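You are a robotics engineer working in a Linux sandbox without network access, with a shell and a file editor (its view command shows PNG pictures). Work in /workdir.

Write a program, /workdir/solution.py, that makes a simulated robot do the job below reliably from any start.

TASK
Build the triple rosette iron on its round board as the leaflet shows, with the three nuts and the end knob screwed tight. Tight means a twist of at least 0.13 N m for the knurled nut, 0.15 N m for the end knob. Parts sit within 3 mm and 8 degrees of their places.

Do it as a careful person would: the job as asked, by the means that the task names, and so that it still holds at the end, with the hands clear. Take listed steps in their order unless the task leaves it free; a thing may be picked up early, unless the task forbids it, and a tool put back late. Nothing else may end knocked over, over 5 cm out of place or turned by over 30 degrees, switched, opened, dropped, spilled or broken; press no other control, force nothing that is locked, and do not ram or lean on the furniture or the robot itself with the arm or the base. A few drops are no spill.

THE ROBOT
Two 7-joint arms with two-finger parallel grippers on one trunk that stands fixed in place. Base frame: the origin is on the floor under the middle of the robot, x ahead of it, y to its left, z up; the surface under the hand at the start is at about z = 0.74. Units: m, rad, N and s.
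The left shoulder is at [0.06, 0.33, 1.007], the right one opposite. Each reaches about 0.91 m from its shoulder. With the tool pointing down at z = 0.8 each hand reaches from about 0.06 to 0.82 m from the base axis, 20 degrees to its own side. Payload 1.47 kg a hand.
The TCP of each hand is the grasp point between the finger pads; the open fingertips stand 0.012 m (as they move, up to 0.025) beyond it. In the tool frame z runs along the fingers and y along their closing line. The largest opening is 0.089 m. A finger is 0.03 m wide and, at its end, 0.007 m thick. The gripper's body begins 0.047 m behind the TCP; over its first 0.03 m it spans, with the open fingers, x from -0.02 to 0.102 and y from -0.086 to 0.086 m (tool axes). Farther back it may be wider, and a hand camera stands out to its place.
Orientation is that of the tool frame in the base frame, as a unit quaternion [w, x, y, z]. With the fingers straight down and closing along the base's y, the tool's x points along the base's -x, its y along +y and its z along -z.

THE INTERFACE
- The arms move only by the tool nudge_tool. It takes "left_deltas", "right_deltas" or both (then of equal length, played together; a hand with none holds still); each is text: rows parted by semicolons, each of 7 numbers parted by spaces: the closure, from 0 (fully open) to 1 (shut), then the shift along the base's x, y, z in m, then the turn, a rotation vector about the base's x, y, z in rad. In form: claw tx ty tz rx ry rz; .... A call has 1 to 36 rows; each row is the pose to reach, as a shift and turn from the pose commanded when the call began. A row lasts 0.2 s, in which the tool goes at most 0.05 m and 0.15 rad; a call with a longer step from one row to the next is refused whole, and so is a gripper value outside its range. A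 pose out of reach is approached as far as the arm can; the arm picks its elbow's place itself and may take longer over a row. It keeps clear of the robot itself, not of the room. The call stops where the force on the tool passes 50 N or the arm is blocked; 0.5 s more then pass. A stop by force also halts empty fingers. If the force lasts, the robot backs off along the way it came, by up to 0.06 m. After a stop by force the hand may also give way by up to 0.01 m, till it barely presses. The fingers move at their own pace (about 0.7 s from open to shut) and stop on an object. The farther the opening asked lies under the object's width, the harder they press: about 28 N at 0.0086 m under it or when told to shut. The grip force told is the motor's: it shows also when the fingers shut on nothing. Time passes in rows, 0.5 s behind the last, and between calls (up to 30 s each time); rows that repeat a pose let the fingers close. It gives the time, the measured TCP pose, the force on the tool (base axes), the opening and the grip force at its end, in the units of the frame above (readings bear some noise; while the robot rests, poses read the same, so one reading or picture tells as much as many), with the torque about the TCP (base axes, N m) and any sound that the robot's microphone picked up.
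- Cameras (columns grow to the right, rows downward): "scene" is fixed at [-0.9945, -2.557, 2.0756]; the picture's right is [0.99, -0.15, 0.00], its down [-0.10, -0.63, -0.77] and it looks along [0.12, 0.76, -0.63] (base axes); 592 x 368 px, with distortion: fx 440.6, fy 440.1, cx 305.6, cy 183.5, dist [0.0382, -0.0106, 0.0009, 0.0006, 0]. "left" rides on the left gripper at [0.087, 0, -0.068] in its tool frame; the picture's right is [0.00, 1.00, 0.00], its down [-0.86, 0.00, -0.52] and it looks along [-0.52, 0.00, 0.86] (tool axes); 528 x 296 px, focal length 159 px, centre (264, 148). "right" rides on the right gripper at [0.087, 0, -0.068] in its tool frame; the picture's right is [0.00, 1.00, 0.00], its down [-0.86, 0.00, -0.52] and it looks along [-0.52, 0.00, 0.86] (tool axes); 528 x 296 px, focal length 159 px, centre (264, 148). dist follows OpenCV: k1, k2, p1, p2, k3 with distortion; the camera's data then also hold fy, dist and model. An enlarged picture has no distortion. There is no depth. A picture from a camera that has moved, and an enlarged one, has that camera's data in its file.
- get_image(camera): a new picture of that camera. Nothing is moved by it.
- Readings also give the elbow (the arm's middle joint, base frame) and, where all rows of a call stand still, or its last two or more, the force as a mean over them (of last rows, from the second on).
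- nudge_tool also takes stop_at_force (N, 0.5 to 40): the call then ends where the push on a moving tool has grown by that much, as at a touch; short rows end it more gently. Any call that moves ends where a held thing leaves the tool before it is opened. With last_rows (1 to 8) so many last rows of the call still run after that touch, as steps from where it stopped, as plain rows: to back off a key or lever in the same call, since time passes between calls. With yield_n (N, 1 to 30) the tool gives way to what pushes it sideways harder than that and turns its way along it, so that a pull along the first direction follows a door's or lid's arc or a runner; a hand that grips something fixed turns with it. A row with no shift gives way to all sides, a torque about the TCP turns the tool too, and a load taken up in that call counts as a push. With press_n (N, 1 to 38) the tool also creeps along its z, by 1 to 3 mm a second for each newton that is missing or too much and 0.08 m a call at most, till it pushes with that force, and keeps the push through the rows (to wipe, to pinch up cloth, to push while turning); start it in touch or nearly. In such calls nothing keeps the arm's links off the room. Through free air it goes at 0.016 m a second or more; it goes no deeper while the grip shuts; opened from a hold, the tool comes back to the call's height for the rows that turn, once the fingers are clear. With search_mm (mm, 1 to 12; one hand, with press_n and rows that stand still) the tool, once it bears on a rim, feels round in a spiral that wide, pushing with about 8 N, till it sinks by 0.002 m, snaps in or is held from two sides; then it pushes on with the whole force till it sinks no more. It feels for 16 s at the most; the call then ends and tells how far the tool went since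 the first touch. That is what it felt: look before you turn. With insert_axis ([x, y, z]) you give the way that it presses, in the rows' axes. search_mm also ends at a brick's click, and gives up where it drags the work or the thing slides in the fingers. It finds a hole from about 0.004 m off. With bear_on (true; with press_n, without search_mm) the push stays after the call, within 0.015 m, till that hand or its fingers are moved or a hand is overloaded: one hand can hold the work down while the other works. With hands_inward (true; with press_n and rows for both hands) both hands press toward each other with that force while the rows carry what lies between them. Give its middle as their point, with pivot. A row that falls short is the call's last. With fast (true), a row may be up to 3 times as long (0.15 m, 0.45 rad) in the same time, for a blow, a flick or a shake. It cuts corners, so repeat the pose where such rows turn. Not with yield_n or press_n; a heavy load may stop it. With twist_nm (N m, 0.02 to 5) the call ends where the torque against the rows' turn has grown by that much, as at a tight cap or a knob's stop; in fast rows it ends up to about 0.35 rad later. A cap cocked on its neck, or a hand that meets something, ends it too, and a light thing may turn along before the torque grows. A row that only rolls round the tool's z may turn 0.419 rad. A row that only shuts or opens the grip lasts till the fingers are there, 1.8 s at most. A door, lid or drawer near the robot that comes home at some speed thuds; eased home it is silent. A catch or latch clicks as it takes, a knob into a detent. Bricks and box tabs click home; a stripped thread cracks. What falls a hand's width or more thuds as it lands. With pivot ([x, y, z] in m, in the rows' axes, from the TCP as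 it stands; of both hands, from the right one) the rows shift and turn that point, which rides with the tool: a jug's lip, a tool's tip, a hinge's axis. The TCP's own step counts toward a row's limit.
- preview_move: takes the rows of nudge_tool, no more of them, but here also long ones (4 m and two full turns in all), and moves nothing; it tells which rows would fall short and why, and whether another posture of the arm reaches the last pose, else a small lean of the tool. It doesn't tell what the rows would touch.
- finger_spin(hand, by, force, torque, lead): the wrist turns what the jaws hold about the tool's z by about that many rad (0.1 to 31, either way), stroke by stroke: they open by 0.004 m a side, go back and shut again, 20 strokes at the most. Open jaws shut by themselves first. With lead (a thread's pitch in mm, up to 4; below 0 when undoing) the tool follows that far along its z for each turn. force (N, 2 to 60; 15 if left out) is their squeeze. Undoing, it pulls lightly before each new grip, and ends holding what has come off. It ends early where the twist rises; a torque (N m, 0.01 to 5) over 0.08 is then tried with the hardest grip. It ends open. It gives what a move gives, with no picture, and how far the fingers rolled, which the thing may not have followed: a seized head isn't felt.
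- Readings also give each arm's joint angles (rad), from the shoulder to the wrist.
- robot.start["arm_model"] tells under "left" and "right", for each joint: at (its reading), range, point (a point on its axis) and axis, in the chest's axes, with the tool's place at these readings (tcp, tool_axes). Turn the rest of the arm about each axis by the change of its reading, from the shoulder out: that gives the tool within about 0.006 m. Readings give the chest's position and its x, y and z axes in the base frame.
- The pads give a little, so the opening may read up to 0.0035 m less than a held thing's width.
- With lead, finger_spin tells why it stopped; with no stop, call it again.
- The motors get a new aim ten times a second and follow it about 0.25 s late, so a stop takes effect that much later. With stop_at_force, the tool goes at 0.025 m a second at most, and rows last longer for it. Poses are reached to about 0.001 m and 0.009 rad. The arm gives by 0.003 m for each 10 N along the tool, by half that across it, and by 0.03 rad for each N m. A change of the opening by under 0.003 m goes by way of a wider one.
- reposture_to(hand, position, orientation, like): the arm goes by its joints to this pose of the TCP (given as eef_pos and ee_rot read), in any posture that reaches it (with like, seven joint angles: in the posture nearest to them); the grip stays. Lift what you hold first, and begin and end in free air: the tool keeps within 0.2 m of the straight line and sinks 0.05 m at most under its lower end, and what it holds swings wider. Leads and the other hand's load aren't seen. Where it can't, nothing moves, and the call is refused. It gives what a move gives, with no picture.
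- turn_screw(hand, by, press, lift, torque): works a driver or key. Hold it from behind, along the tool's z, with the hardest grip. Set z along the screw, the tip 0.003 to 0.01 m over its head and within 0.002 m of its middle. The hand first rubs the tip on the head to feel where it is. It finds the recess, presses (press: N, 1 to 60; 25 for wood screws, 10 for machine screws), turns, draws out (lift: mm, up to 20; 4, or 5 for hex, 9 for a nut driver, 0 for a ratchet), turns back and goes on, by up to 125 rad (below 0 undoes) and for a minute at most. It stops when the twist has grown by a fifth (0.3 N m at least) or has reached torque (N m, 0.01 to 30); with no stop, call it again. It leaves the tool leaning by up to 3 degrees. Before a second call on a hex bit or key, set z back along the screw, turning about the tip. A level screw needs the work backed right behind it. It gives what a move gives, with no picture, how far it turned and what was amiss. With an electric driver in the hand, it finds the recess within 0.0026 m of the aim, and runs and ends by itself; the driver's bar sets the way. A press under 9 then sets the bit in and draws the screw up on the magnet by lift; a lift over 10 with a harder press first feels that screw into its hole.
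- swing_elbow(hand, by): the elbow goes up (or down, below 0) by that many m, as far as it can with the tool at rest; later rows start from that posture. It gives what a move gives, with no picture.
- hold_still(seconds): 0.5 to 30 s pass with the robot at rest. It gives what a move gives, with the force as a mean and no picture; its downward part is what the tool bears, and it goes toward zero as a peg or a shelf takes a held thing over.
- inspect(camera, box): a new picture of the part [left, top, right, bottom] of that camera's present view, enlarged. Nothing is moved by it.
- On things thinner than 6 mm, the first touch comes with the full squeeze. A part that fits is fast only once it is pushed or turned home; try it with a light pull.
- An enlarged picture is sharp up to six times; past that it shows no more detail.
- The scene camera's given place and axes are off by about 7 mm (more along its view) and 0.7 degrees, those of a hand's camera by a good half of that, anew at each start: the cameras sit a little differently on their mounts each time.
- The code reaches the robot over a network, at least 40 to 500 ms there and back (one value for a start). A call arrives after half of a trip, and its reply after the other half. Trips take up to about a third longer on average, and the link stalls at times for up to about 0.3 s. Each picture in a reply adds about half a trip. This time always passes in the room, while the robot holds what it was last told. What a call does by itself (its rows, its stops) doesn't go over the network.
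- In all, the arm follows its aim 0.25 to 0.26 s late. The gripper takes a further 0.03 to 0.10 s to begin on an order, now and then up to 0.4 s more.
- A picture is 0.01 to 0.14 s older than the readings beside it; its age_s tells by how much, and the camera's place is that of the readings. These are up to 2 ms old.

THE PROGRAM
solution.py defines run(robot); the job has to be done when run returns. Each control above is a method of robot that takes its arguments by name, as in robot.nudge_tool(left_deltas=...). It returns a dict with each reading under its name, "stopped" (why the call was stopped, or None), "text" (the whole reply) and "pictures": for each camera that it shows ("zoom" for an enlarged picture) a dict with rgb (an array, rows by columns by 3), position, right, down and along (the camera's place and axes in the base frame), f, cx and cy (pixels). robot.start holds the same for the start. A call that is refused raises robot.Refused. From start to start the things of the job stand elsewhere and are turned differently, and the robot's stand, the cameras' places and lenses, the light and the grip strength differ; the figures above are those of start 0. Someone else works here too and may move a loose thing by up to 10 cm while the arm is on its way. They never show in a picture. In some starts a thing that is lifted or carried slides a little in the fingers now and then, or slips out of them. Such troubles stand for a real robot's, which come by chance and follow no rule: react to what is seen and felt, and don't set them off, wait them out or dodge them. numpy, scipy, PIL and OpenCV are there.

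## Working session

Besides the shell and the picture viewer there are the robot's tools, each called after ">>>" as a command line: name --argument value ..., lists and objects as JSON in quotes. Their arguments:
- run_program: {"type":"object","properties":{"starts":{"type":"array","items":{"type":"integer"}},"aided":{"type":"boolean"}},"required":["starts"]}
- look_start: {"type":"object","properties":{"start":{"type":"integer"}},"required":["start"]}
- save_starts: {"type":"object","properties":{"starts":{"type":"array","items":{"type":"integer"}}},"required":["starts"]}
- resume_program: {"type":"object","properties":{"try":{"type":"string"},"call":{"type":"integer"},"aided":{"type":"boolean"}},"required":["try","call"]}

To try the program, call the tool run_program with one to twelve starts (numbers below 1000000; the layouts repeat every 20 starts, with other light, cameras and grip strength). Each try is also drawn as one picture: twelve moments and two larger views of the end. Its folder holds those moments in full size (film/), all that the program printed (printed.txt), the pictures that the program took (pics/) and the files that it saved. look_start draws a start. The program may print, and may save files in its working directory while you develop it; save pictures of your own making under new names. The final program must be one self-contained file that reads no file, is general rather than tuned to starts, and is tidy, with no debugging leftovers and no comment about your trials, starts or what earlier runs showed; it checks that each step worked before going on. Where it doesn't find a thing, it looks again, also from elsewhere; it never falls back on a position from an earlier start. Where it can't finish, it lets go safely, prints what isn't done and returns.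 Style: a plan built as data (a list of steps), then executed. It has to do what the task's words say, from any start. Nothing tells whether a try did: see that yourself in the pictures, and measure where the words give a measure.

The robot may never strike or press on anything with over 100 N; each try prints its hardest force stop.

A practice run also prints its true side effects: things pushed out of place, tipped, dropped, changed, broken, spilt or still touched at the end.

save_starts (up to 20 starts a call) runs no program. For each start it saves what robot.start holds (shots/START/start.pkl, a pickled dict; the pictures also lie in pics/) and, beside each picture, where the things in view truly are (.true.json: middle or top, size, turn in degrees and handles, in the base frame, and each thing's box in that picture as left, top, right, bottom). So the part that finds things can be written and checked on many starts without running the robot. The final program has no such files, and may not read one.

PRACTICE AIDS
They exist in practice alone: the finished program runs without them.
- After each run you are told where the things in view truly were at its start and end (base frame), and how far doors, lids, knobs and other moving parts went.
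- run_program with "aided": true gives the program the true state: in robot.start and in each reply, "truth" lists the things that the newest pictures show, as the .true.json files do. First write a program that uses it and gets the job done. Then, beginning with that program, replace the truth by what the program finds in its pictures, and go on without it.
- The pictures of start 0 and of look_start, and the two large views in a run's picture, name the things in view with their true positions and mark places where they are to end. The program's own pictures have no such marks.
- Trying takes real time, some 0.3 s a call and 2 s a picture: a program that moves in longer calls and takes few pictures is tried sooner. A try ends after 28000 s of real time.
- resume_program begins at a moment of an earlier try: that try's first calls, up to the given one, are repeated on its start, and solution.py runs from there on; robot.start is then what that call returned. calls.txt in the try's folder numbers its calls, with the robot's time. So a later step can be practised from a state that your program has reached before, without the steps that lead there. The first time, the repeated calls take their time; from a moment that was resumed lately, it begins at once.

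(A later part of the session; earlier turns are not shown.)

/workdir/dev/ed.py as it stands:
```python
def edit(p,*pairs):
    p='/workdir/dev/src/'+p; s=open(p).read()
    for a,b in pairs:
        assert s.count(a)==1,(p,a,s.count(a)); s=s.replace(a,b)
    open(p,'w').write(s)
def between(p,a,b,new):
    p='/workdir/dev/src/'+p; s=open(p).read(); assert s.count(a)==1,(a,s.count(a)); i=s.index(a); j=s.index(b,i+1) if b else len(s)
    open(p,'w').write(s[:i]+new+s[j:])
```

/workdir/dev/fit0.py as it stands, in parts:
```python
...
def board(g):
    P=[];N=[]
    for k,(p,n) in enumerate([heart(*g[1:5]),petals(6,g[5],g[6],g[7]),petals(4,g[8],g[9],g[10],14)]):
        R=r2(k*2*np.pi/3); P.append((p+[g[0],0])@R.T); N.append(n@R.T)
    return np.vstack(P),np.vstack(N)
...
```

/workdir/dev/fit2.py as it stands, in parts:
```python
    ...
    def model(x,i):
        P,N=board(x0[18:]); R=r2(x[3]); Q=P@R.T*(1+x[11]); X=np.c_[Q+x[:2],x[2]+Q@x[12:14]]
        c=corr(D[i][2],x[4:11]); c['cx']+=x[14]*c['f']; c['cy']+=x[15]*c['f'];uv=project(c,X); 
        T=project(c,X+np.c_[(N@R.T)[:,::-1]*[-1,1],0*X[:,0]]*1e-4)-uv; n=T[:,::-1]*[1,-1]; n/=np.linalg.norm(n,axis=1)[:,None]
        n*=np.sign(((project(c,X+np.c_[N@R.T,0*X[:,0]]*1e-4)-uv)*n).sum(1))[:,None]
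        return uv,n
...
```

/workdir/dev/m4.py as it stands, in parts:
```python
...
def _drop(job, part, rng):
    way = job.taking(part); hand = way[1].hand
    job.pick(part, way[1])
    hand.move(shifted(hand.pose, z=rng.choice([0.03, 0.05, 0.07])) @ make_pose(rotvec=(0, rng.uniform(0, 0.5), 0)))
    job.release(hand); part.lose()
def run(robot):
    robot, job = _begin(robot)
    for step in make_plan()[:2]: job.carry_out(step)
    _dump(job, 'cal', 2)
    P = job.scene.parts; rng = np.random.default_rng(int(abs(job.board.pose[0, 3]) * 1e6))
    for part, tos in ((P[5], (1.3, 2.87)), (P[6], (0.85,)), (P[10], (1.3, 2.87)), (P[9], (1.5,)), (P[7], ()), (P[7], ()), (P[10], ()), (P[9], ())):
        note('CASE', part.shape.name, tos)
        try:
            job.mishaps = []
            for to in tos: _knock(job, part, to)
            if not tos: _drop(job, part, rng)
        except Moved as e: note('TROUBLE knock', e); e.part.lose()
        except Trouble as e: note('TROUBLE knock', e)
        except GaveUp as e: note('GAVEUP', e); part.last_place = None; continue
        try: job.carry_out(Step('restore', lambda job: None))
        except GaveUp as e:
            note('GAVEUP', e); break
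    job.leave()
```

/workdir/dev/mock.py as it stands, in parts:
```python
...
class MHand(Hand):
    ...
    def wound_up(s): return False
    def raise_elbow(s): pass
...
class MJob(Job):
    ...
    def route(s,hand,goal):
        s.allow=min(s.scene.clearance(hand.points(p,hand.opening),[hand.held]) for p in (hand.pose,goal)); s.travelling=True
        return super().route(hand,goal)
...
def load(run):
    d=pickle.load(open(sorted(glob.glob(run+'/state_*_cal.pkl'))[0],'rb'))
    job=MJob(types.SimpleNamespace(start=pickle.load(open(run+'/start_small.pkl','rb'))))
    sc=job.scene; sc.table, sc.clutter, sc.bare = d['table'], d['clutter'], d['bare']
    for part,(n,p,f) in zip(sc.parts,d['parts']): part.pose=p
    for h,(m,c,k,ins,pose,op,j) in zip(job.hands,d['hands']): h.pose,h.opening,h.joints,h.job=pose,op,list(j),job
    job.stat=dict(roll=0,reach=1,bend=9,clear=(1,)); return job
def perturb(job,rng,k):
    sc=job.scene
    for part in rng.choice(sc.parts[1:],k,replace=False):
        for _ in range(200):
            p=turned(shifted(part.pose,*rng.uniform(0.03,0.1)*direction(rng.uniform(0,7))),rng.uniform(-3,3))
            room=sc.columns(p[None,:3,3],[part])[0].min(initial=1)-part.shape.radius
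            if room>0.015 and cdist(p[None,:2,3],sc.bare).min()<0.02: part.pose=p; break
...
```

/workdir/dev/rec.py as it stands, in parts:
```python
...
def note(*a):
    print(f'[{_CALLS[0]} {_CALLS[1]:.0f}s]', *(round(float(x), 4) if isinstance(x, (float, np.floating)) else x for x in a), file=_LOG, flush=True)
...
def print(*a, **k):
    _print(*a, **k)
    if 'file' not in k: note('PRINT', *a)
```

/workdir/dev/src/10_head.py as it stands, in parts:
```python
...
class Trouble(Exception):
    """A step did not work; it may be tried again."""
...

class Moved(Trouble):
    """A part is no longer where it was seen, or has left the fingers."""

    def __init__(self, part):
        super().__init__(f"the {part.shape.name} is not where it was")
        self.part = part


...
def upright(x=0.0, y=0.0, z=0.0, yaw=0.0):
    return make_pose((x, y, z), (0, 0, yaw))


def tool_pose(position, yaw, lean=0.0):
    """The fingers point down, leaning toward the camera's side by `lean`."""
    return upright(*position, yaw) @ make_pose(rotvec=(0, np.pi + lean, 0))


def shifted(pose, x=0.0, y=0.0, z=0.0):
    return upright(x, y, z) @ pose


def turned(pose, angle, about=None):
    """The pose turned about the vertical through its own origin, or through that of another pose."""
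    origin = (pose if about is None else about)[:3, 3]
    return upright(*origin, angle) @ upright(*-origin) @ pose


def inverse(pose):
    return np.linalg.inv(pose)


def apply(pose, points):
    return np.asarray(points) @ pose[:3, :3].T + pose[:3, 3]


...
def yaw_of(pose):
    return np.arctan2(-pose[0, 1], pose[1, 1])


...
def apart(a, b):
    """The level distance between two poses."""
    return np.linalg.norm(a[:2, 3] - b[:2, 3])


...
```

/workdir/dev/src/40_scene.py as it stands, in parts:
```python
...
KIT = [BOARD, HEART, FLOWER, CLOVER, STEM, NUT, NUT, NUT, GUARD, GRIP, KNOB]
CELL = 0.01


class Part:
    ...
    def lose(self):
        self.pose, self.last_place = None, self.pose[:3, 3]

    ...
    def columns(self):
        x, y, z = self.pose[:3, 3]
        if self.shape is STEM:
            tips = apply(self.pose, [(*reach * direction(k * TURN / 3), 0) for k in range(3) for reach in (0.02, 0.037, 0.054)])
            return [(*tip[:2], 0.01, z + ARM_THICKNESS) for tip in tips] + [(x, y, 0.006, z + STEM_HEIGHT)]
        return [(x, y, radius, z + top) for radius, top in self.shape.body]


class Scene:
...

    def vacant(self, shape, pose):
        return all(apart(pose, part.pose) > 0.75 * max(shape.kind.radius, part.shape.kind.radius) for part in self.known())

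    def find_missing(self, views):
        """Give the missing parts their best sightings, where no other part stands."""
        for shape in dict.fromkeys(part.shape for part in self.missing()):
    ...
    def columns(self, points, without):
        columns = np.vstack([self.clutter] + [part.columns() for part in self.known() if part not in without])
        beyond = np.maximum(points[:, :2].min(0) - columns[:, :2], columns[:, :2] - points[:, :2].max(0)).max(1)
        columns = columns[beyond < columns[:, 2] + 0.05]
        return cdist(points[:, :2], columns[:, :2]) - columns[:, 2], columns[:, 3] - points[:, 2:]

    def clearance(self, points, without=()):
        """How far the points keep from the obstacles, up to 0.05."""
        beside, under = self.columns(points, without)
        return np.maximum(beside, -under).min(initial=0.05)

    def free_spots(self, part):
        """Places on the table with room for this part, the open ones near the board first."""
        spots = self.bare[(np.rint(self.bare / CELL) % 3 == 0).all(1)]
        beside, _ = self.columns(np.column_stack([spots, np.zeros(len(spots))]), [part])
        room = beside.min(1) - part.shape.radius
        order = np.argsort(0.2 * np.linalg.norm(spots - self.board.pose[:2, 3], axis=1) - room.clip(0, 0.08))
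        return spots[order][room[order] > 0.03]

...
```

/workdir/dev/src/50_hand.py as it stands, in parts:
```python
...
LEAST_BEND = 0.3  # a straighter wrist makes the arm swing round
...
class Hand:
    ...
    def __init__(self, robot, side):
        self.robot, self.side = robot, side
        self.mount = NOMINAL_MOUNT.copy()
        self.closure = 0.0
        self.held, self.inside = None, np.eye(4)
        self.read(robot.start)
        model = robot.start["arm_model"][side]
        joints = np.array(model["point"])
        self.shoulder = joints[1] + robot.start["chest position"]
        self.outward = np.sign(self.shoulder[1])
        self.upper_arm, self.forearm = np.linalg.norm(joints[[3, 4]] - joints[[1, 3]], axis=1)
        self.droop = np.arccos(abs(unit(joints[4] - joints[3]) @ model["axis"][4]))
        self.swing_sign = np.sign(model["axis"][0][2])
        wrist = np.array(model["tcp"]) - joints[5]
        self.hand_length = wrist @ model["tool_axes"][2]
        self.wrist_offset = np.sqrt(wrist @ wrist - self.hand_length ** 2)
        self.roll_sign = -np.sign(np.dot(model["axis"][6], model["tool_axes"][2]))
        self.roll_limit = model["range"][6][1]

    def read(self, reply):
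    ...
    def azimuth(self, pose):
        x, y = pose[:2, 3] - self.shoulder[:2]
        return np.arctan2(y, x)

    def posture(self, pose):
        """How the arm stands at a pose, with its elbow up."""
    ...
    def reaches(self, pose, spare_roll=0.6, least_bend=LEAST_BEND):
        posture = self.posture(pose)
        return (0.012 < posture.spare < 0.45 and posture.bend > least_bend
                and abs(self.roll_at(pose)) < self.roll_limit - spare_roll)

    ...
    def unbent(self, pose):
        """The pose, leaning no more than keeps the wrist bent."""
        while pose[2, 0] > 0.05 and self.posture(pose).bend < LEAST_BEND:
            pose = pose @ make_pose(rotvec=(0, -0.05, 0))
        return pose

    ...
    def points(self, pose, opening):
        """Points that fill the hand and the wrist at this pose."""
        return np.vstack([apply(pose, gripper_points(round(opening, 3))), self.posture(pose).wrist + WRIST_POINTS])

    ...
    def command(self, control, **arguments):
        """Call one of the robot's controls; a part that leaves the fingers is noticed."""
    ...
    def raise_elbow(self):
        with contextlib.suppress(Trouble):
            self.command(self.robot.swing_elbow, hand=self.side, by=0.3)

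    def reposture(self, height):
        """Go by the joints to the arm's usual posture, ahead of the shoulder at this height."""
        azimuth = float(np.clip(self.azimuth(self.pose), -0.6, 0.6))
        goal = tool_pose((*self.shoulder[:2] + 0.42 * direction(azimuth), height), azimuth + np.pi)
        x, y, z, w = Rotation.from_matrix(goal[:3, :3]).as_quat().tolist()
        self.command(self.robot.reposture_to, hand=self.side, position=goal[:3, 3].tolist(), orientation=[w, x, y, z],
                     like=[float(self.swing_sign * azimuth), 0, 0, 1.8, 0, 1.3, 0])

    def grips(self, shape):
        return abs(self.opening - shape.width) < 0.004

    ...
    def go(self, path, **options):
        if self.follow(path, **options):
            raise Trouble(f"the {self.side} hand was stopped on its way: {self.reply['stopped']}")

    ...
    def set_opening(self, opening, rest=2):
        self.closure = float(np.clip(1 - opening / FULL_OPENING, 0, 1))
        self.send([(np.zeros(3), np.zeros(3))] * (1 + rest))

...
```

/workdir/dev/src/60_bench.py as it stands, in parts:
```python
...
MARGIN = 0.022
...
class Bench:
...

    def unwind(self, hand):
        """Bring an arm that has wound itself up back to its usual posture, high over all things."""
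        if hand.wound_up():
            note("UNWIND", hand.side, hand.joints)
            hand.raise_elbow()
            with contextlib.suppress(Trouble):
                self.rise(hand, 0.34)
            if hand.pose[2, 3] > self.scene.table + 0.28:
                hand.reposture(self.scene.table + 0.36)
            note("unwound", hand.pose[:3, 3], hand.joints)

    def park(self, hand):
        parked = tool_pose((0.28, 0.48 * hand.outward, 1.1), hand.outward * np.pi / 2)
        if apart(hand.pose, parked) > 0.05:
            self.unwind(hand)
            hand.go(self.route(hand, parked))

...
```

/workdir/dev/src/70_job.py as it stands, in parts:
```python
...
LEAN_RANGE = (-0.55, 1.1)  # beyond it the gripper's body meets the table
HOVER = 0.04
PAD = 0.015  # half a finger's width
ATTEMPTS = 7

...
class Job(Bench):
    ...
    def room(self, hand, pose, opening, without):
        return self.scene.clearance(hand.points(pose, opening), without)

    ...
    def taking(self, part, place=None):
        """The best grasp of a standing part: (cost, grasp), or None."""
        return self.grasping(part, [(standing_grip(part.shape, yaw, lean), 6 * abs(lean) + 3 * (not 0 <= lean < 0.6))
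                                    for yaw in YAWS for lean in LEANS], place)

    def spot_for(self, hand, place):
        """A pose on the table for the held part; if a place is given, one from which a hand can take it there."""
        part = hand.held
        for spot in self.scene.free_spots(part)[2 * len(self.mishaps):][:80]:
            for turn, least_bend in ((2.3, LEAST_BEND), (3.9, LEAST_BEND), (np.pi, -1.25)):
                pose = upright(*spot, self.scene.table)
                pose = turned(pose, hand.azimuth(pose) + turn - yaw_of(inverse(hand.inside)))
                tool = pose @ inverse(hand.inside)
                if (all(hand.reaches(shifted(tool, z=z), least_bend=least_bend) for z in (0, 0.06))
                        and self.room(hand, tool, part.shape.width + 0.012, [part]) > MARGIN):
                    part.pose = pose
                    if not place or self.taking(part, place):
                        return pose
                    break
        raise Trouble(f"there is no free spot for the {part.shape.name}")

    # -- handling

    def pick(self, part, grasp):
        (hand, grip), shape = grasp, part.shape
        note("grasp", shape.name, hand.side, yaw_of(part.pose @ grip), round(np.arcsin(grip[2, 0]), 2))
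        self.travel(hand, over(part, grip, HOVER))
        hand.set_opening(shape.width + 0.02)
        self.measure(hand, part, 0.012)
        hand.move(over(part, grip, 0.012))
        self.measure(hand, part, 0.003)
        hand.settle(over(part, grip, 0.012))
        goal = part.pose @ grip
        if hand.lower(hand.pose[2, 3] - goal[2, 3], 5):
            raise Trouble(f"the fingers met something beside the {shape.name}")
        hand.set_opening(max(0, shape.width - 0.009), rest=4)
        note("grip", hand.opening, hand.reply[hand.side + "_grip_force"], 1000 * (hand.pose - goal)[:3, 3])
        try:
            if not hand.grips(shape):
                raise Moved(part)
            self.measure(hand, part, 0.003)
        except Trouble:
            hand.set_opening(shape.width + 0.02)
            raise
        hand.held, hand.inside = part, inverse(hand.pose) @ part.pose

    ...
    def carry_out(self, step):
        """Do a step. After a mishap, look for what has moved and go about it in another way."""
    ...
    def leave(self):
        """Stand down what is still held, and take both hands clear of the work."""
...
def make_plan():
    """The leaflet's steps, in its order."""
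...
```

```bash
cd /workdir/dev; python - <<'E'
from ed import *
edit('10_head.py',("class Moved(Trouble):","class Moved(Exception):"))
edit('70_job.py',("        except Trouble:\n            hand.set_opening(shape.width + 0.02)","        except (Moved, Trouble):\n            hand.set_opening(shape.width + 0.02)"),
 ("""            with contextlib.suppress(Trouble):
                if hand.held and hand.held.seat is None:""","""            with contextlib.suppress(Moved, Trouble):
                if hand.held and hand.held.seat is None:"""),
 ("""            with contextlib.suppress(Trouble):
                if hand.held:
                    hand.lower""","""            with contextlib.suppress(Moved, Trouble):
                if hand.held:
                    hand.lower"""),
 ("ATTEMPTS = 7","ATTEMPTS = 9"))
between('70_job.py',"    def spot_for(","    # -- handling",'''    def spot_for(self, hand, place):
        """A pose on the table for the held part: near by, or if a place is given, such that a hand can take it there."""
        part = hand.held
        spots = [upright(*spot, self.scene.table) for spot in self.scene.free_spots(part, self.board.pose if place else hand.pose)]
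        spots = [spot for spot in spots if hand.outward * hand.azimuth(spot) > -CROSSING]
        for spot in spots[2 * len(self.mishaps):]:
            for turn, least_bend in ((2.3, LEAST_BEND), (3.9, LEAST_BEND), (np.pi, -1.25)):
                pose = turned(spot, hand.azimuth(spot) + turn - yaw_of(inverse(hand.inside)))
                tool = pose @ inverse(hand.inside)
                if (all(hand.reaches(shifted(tool, z=z), least_bend=least_bend) for z in (0, 0.06))
                        and self.room(hand, tool, part.shape.width + 0.012, [part]) > MARGIN):
                    part.pose = pose
                    if not place or self.taking(part, place):
                        return pose
                    break
        raise Trouble(f"there is no free spot for the {part.shape.name}")

''')
edit('70_job.py',("HOVER = 0.04\n","CROSSING = 0.85  # how far an arm turns toward the other side to set a part down\nHOVER = 0.04\n"))
edit('40_scene.py',('''    def free_spots(self, part):
        """Places on the table with room for this part, the open ones near the board first."""''','''    def free_spots(self, part, near):
        """Places on the table with room for this part, the open ones near that pose first."""'''),
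("np.argsort(0.2 * np.linalg.norm(spots - self.board.pose[:2, 3], axis=1) - room.clip(0, 0.08))","np.argsort(0.3 * np.linalg.norm(spots - near[:2, 3], axis=1) - room.clip(0, 0.08))"),
('''    def vacant(self, shape, pose):
        return all(''','''    def vacant(self, shape, pose):
        """Whether a part of the kit may stand here: around the board, and where no other stands."""
        if self.board.pose is not None and apart(pose, self.board.pose) > KIT_RANGE:
            return False
        return all('''),
("CELL = 0.01\n","KIT_RANGE = 0.58  # things farther from the board belong to other work\nCELL = 0.01\n"))
between('60_bench.py',"    def unwind(","    def park(",'''    def unwind(self, hand):
        """Bring an arm that has wound itself up back to its usual posture, high up ahead of its shoulder."""
        if hand.wound_up():
            note("UNWIND", hand.side, hand.joints)
            ahead = tool_pose((*hand.shoulder[:2] + (0.42, 0), self.scene.table + 0.36), np.pi)
            hand.raise_elbow()
            with contextlib.suppress(Trouble):
                hand.go(self.route(hand, hand.unbent(shifted(hand.pose, *(ahead - hand.pose)[:3, 3]))))
            if hand.pose[2, 3] > self.scene.table + 0.28:
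                hand.reposture(ahead)
            note("unwound", hand.pose[:3, 3], hand.joints)

''')
between('50_hand.py',"    def reposture(","    def grips(",'''    def reposture(self, goal):
        """Go by the joints to a goal ahead of the shoulder, with the elbow up, if the robot finds a way."""
        x, y, z, w = Rotation.from_matrix(goal[:3, :3]).as_quat().tolist()
        with contextlib.suppress(Trouble):
            self.command(self.robot.reposture_to, hand=self.side, position=goal[:3, 3].tolist(),
                         orientation=[w, x, y, z], like=[0, 0, 0, 1.8, 0, 1.3, 0])

''')
edit('50_hand.py',('        self.swing_sign = np.sign(model["axis"][0][2])\n',''))
E
grep -n "Trouble" src/*.py | grep -E "except|suppress"; python mock.py 3 3 18
```

```text
src/35_track.py:182:    except Trouble:
src/35_track.py:194:        except Trouble:
src/50_hand.py:147:        with contextlib.suppress(Trouble):
src/50_hand.py:153:        with contextlib.suppress(Trouble):
src/60_bench.py:52:            with contextlib.suppress(Trouble):
src/70_job.py:150:        except (Moved, Trouble):
src/70_job.py:364:            except Trouble as trouble:
src/70_job.py:372:            with contextlib.suppress(Moved, Trouble):
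src/70_job.py:375:            with contextlib.suppress(Moved, Trouble):
18 ok heal flol clor ster nutr nutl nutr hear.55 woor endr | roll 2.20 reach 0.008 bend 0.32 (np.float64(0.0021), np.float64(0.05), 'set the heart mould in its out', array([0.742, 0.142, 0.843])) cpu 20 
```

```bash
cd /workdir/dev; cat > w1.py <<'E'
from mock import *
runs=sorted(glob.glob('../runs/02[23]_*')); i=18
job=load(runs[i]); perturb(job,np.random.default_rng(3*100+i),3)
old=MJob.route
def route(s,hand,goal):
    path=old(s,hand,goal)
    print('route',hand.side,hand.pose[:3,3],yaw_of(hand.pose),'->',goal[:3,3],yaw_of(goal),hand.held and hand.held.shape.name)
    for p in path:
        pts=hand.points(p,hand.opening); c=s.scene.clearance(pts,[hand.held])
        if c<0.015:
            b,u=s.scene.columns(pts,[hand.held]); k=np.unravel_index(np.maximum(b,-u).argmin(),b.shape)
            print('  ',p[:3,3],round(yaw_of(p),2),round(c,4),pts[k[0]],apply(inverse(p),pts[k[0]]),b[k],u[k],hand.posture(p).spare)
    return path
MJob.route=route
st=make_plan()[2]; job.stepname=st.name; job.carry_out(st)
E
python w1.py
```

```text
route left [ 0.631 -0.067  0.907] -2.3898727568459117 -> [0.707 0.152 0.99 ] -2.469979440348903 None
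route left [0.742 0.142 0.791] -2.469979440348903 -> [ 0.61  -0.108  0.844] 2.2961718247421015 heart mould
route left [ 0.61  -0.108  0.844] 2.2961718247421015 -> [ 0.61  -0.108  0.844] 2.2961718247421015 heart mould
```

```bash
cd /workdir/dev
python - <<'E'
s=open('m4.py').read()
s=s.replace("        except Trouble as e: note('TROUBLE knock', e)\n","        except Trouble as e:\n            note('TROUBLE knock', e)\n            for h in job.hands:\n                if h.held: note('ABORT'); job.leave(); part.shape = part.shape.kind; part.lose()\n")
s=s.replace("((P[5], (1.3, 2.87)), (P[6], (0.85,)), (P[10], (1.3, 2.87)), (P[9], (1.5,)), (P[7], ()), (P[7], ()), (P[10], ()), (P[9], ()))","((P[7], ()), (P[6], ()), (P[5], ()), (P[7], ()), (P[10], ()), (P[10], ()), (P[9], ()), (P[8], ()), (P[5], (1.3, 2.87)))")
s=s.replace("rng.choice([0.03, 0.05, 0.07])","rng.choice([0.05, 0.07, 0.09])")
open('m4.py','w').write(s)
E
python build.py m4.py; nohup sh -c 'for s in 0 1 2; do python mock.py $((s*2)) $((s+4)) 0 1 2 3 4 5 6 7 8 9 10 11 12 13 14 15 16 17 18 19; done' > p0.txt 2>&1 &
```

```text
(no output)
```

>>> run_program --starts '[160,163,166,171,154]' --aided true

```text
start 160: the program ran to its end; ended at 352 s after 137 calls; force stops 0; side effects: none; picture: runs/029_start160/film.png
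truly, at the start (base frame, m): rosette board middle [0.582, 0.015, 0.754], turned -92.0 degrees; heart batter mould middle [0.615, 0.228, 0.759], turned 84.0 degrees; flower batter mould middle [0.561, 0.31, 0.759], turned -113.0 degrees; clover batter mould middle [0.491, 0.18, 0.759], turned 151.0 degrees; three-armed stem middle [0.619, -0.175, 0.812], turned -102.0 degrees; heat guard middle [0.625, -0.334, 0.747], turned 54.0 degrees; wooden grip middle [0.409, -0.039, 0.78], turned 14.0 degrees; knurled nut middle [0.599, 0.151, 0.747], turned 21.0 degrees; knurled nut middle [0.411, 0.036, 0.747], turned 20.0 degrees; knurled nut middle [0.483, -0.295, 0.747], turned 3.0 degrees; end knob middle [0.433, -0.241, 0.75], turned -153.0 degrees
truly, at the end (base frame, m): rosette board middle [0.582, 0.015, 0.754], turned -92.0 degrees; heart batter mould middle [0.615, 0.228, 0.759], turned 84.0 degrees; flower batter mould middle [0.561, 0.31, 0.759], turned -113.0 degrees; clover batter mould middle [0.491, 0.18, 0.759], turned 151.0 degrees; three-armed stem middle [0.619, -0.175, 0.812], turned -102.0 degrees; heat guard middle [0.625, -0.334, 0.747], turned 54.0 degrees; wooden grip middle [0.409, -0.039, 0.78], turned 14.0 degrees; knurled nut middle [0.605, 0.183, 0.747], turned -5.0 degrees; knurled nut middle [0.809, -0.446, 0.751], turned -149.0 degrees; knurled nut middle [0.483, -0.295, 0.747], turned 3.0 degrees; end knob middle [0.433, -0.241, 0.75], turned -153.0 degrees; guide bush middle [0.42, -0.59, 0.751], turned 90.0 degrees; wheel spacer middle [0.475, 0.57, 0.745], turned 134.0 degrees; thumb nut middle [0.53, 0.505, 0.75], turned 90.0 degrees; wheel spacer middle [0.475, 0.63, 0.745], turned 123.0 degrees; pump lid middle [0.535, -0.53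, 0.751], turned -90.0 degrees

start 163: the program ran to its end; ended at 342 s after 126 calls; force stops 0; side effects: none; picture: runs/029_start163/film.png
truly, at the start (base frame, m): rosette board middle [0.604, -0.023, 0.754], turned 103.0 degrees; heart batter mould middle [0.509, 0.234, 0.759], turned -109.0 degrees; flower batter mould middle [0.619, 0.248, 0.759], turned 115.0 degrees; clover batter mould middle [0.782, 0.182, 0.759], turned -69.0 degrees; three-armed stem middle [0.53, -0.351, 0.812], turned -90.0 degrees; heat guard middle [0.413, -0.055, 0.747], turned -50.0 degrees; wooden grip middle [0.508, -0.23, 0.78], turned 82.0 degrees; knurled nut middle [0.429, 0.206, 0.747], turned -18.0 degrees; knurled nut middle [0.427, 0.097, 0.747], turned 12.0 degrees; knurled nut middle [0.597, -0.255, 0.747], turned -70.0 degrees; end knob middle [0.699, -0.233, 0.75], turned -57.0 degrees; thumb nut middle [0.53, 0.455, 0.75], turned 90.0 degrees; piston rod middle [0.555, -0.458, 0.798], turned 90.0 degrees; end bush middle [0.6, 0.455, 0.745], turned 101.0 degrees
truly, at the end (base frame, m): rosette board middle [0.604, -0.023, 0.754], turned 103.0 degrees; heart batter mould middle [0.509, 0.234, 0.759], turned -109.0 degrees; flower batter mould middle [0.619, 0.248, 0.759], turned 115.0 degrees; clover batter mould middle [0.782, 0.182, 0.759], turned -69.0 degrees; three-armed stem middle [0.53, -0.351, 0.812], turned -90.0 degrees; heat guard middle [0.413, -0.055, 0.747], turned -50.0 degrees; wooden grip middle [0.508, -0.23, 0.78], turned 82.0 degrees; knurled nut middle [0.855, 0.286, 0.747], turned -141.0 degrees; knurled nut middle [0.427, 0.097, 0.747], turned 12.0 degrees; knurled nut middle [0.728, -0.313, 0.751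], turned 61.0 degrees; end knob middle [0.699, -0.233, 0.75], turned -57.0 degrees; wheel spacer middle [0.475, 0.52, 0.745], turned 134.0 degrees; guide bush middle [0.42, -0.64, 0.751], turned 90.0 degrees; wheel spacer middle [0.475, 0.58, 0.745], turned 123.0 degrees; docker frame middle [0.6, 0.624, 0.842], turned -90.0 degrees; thumb nut middle [0.53, 0.455, 0.75], turned 90.0 degrees

start 166: the program ran to its end; ended at 173 s after 77 calls; force stops 0; side effects: none; picture: runs/029_start166/film.png
truly, at the start (base frame, m): rosette board middle [0.605, 0.037, 0.754], turned -90.0 degrees; heart batter mould middle [0.751, 0.305, 0.759], turned -97.0 degrees; flower batter mould middle [0.502, 0.199, 0.759], turned 2.0 degrees; clover batter mould middle [0.623, 0.213, 0.759], turned -78.0 degrees; three-armed stem middle [0.676, -0.26, 0.812], turned 7.0 degrees; heat guard middle [0.54, -0.145, 0.747], turned 38.0 degrees; wooden grip middle [0.464, -0.133, 0.78], turned 19.0 degrees; knurled nut middle [0.418, 0.111, 0.747], turned -82.0 degrees; knurled nut middle [0.442, 0.0, 0.747], turned 68.0 degrees; knurled nut middle [0.387, -0.05, 0.747], turned 51.0 degrees; end knob middle [0.507, -0.265, 0.75], turned -68.0 degrees; piston rod middle [0.555, -0.408, 0.798], turned 90.0 degrees; pump spring middle [0.635, -0.41, 0.762], turned 90.0 degrees; pump lid middle [0.535, -0.53, 0.751], turned -90.0 degrees
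truly, at the end (base frame, m): rosette board middle [0.605, 0.037, 0.754], turned -90.0 degrees; heart batter mould middle [0.751, 0.305, 0.759], turned -97.0 degrees; flower batter mould middle [0.502, 0.199, 0.759], turned 2.0 degrees; clover batter mould middle [0.623, 0.213, 0.759], turned -78.0 degrees; three-armed stem middle [0.62, -0.224, 0.812], turned -1.0 degrees; heat guard middle [0.54, -0.145, 0.747], turned 38.0 degrees; wooden grip middle [0.464, -0.133, 0.78], turned 19.0 degrees; knurled nut middle [0.418, 0.111, 0.747], turned -82.0 degrees; knurled nut middle [0.494, 0.074, 0.747], turned -77.0 degrees; knurled nut middle [0.387, -0.05, 0.747], turned 51.0 degrees; end knob middle [0.507, -0.265, 0.75], turned -68.0 degrees; guide bush middle [0.42, -0.59, 0.751], turned 90.0 degrees; wheel spacer middle [0.475, 0.57, 0.745], turned 134.0 degrees; thumb nut middle [0.53, 0.505, 0.75], turned 90.0 degrees; wheel spacer middle [0.475, 0.63, 0.745], turned 123.0 degrees; pump lid middle [0.535, -0.53, 0.751], turned -90.0 degrees

start 171: the program ran to its end; ended at 398 s after 174 calls; force stops 0; side effects: none; picture: runs/029_start171/film.png
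truly, at the start (base frame, m): rosette board middle [0.496, -0.022, 0.754], turned -80.0 degrees; heart batter mould middle [0.289, 0.092, 0.759], turned -167.0 degrees; flower batter mould middle [0.676, 0.273, 0.759], turned -76.0 degrees; clover batter mould middle [0.389, 0.21, 0.759], turned -99.0 degrees; three-armed stem middle [0.502, -0.237, 0.812], turned -92.0 degrees; heat guard middle [0.382, -0.288, 0.747], turned 157.0 degrees; wooden grip middle [0.361, -0.186, 0.78], turned -164.0 degrees; knurled nut middle [0.571, 0.241, 0.747], turned -27.0 degrees; knurled nut middle [0.331, -0.118, 0.747], turned 55.0 degrees; knurled nut middle [0.347, -0.359, 0.747], turned -30.0 degrees; end knob middle [0.559, -0.41, 0.75], turned -154.0 degrees; piston rod middle [0.455, -0.458, 0.798], turned 90.0 degrees; pump spring middle [0.535, -0.46, 0.762], turned 90.0 degrees; rosette iron leaflet middle [0.777, -0.039, 0.873], turned -103.0 degrees
truly, at the end (base frame, m): rosette board middle [0.496, -0.022, 0.754], turned -80.0 degrees; heart batter mould middle [0.289, 0.092, 0.759], turned -167.0 degrees; flower batter mould middle [0.676, 0.273, 0.759], turned -76.0 degrees; clover batter mould middle [0.389, 0.21, 0.759], turned -99.0 degrees; three-armed stem middle [0.502, -0.237, 0.812], turned -92.0 degrees; heat guard middle [0.382, -0.288, 0.747], turned 157.0 degrees; wooden grip middle [0.361, -0.186, 0.78], turned -164.0 degrees; knurled nut middle [0.571, 0.241, 0.747], turned -27.0 degrees; knurled nut middle [0.364, -0.022, 0.751], turned 178.0 degrees; knurled nut middle [0.387, -0.354, 0.747], turned -10.0 degrees; end knob middle [0.559, -0.41, 0.75], turned -154.0 degrees; docker frame middle [0.5, 0.624, 0.842], turned -90.0 degrees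; wheel spacer middle [0.375, 0.52, 0.745], turned 134.0 degrees; piston rod middle [0.455, -0.458, 0.798], turned 90.0 degrees; wheel spacer middle [0.375, 0.58, 0.745], turned 123.0 degrees; thumb nut middle [0.43, 0.455, 0.75], turned 90.0 degrees

start 154: the program ran to its end; ended at 235 s after 108 calls; force stops 0; side effects: none; picture: runs/029_start154/film.png
truly, at the start (base frame, m): rosette board middle [0.523, -0.025, 0.754], turned -74.0 degrees; heart batter mould middle [0.34, 0.196, 0.759], turned 127.0 degrees; flower batter mould middle [0.553, 0.172, 0.759], turned -172.0 degrees; clover batter mould middle [0.465, 0.197, 0.759], turned 37.0 degrees; three-armed stem middle [0.614, -0.263, 0.812], turned -59.0 degrees; heat guard middle [0.399, -0.195, 0.747], turned -100.0 degrees; wooden grip middle [0.488, -0.191, 0.78], turned -65.0 degrees; knurled nut middle [0.308, -0.024, 0.747], turned -162.0 degrees; knurled nut middle [0.348, 0.049, 0.747], turned -116.0 degrees; knurled nut middle [0.405, -0.295, 0.747], turned 77.0 degrees; end knob middle [0.327, -0.354, 0.75], turned -56.0 degrees; piston rod middle [0.455, -0.458, 0.798], turned 90.0 degrees; pump spring middle [0.535, -0.46, 0.762], turned 90.0 degrees; pump body middle [0.545, -0.58, 0.806], turned -90.0 degrees; pump lid middle [0.435, -0.58, 0.751], turned -90.0 degrees; guide bush middle [0.32, -0.64, 0.751], turned 90.0 degrees
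truly, at the end (base frame, m): rosette board middle [0.523, -0.025, 0.754], turned -74.0 degrees; heart batter mould middle [0.34, 0.196, 0.759], turned 127.0 degrees; flower batter mould middle [0.553, 0.172, 0.759], turned -172.0 degrees; clover batter mould middle [0.465, 0.197, 0.759], turned 37.0 degrees; three-armed stem middle [0.614, -0.263, 0.812], turned -59.0 degrees; heat guard middle [0.399, -0.195, 0.747], turned -100.0 degrees; wooden grip middle [0.488, -0.191, 0.78], turned -65.0 degrees; knurled nut middle [0.774, -0.356, 0.751], turned -88.0 degrees; knurled nut middle [0.348, 0.049, 0.747], turned -116.0 degrees; knurled nut middle [0.405, -0.295, 0.747], turned 77.0 degrees; end knob middle [0.327, -0.354, 0.75], turned -56.0 degrees; docker frame middle [0.5, 0.624, 0.842], turned -90.0 degrees; wheel spacer middle [0.375, 0.52, 0.745], turned 134.0 degrees; piston rod middle [0.455, -0.458, 0.798], turned 90.0 degrees; wheel spacer middle [0.375, 0.58, 0.745], turned 123.0 degrees; thumb nut middle [0.43, 0.455, 0.75], turned 90.0 degrees
```

```bash
cd /workdir/runs; for s in 160 163 166 171 154; do echo == $s; grep -E "CASE|CHECK|TROUBLE|LOST|UNWIND|unwound|GAVEUP|grasp|aside" 029_start$s/log.txt | cut -c1-120 | uniq -f2; done; grep -v "^[0-9]* ok" ../dev/p0.txt | cut -c1-170; wc -l ../dev/p0.txt
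```

```text
== 160
[50 114s] CASE nut ()
[50 114s] grasp nut left 1.5708 -0.0
[73 160s] CHECK nut 0 [(0, [0.605, 0.183, 0.747])]
[73 160s] CASE nut ()
[73 160s] grasp nut right -2.3562 -0.0
[100 236s] CHECK nut 180 [(180, [0.41, 0.031, 0.747])]
[100 236s] grasp nut right -2.3562 -0.2
[114 277s] set aside nut [ 0.81   -0.45    0.7399]
[132 324s] CHECK nut 90 [(90, [0.809, -0.446, 0.751])]
[132 324s] grasp nut right -1.0425 -0.55
[136 345s] TROUBLE restore: the right hand falls short
[136 345s] TROUBLE restore: no hand can take the fallen nut
[136 345s] GAVEUP it went wrong too often
== 163
[50 124s] CASE nut ()
[50 124s] grasp nut left 2.8798 -0.0
[60 146s] LOST nut [0.4342 0.2073 0.8098] 0.0132 None
[60 146s] TROUBLE knock the nut is not where it was
[61 147s] TROUBLE restore: the left hand was stopped on its way: stopped in row 1 (left hand): the held thing left the t
[72 172s] CHECK nut 180 [(180, [0.479, 0.269, 0.747])]
[72 172s] grasp nut left 2.3562 -0.2
[85 210s] set aside nut [0.87   0.27   0.7402]
[102 252s] CHECK nut 0 [(0, [0.855, 0.286, 0.747])]
[102 252s] CASE nut ()
[102 252s] grasp nut right -2.8798 -0.0
[125 318s] CHECK nut 90 [(90, [0.728, -0.313, 0.751])]
[125 318s] TROUBLE restore: no hand can take the fallen nut
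[125 318s] GAVEUP it went wrong too often
== 166
[50 99s] CASE nut ()
[50 99s] grasp nut right -2.3562 -0.0
[76 154s] CHECK nut 180 [(180, [0.494, 0.074, 0.747])]
[76 154s] TROUBLE restore: no hand can take the fallen nut
[76 154s] GAVEUP it went wrong too often
== 171
[50 101s] CASE nut ()
[50 101s] grasp nut right 3.1416 -0.0
[74 145s] CHECK nut 0 [(0, [0.387, -0.354, 0.747])]
[74 145s] CASE nut ()
[74 145s] grasp nut right -1.8326 -0.0
[100 202s] CHECK nut 90 [(90, [0.352, -0.117, 0.751])]
[100 202s] grasp nut right -0.2011 -0.55
[112 231s] set aside nut [ 0.33   -0.09    0.7401]
[129 264s] CHECK nut 90 [(90, [0.328, -0.088, 0.751])]
[129 264s] grasp nut right -1.0548 -0.55
[139 292s] set aside nut [ 0.33   -0.09    0.7401]
[156 324s] CHECK nut 90 [(90, [0.329, -0.088, 0.751])]
[156 324s] grasp nut left 1.4855 -0.2
[162 351s] TROUBLE restore: the nut is not where it was
[173 378s] CHECK nut 90 [(90, [0.364, -0.022, 0.751])]
[173 378s] TROUBLE restore: no hand can take the fallen nut
[173 378s] GAVEUP it went wrong too often
== 154
[50 98s] CASE nut ()
[50 98s] grasp nut left 1.8326 -0.0
[76 150s] CHECK nut 180 [(180, [0.359, -0.121, 0.747])]
[76 150s] grasp nut right -2.618 -0.2
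[89 181s] set aside nut [ 0.78   -0.36    0.7402]
[107 220s] CHECK nut 90 [(90, [0.774, -0.356, 0.751])]
[107 220s] TROUBLE restore: no hand can take the fallen nut
[107 220s] GAVEUP it went wrong too often
36 ../dev/p0.txt
```

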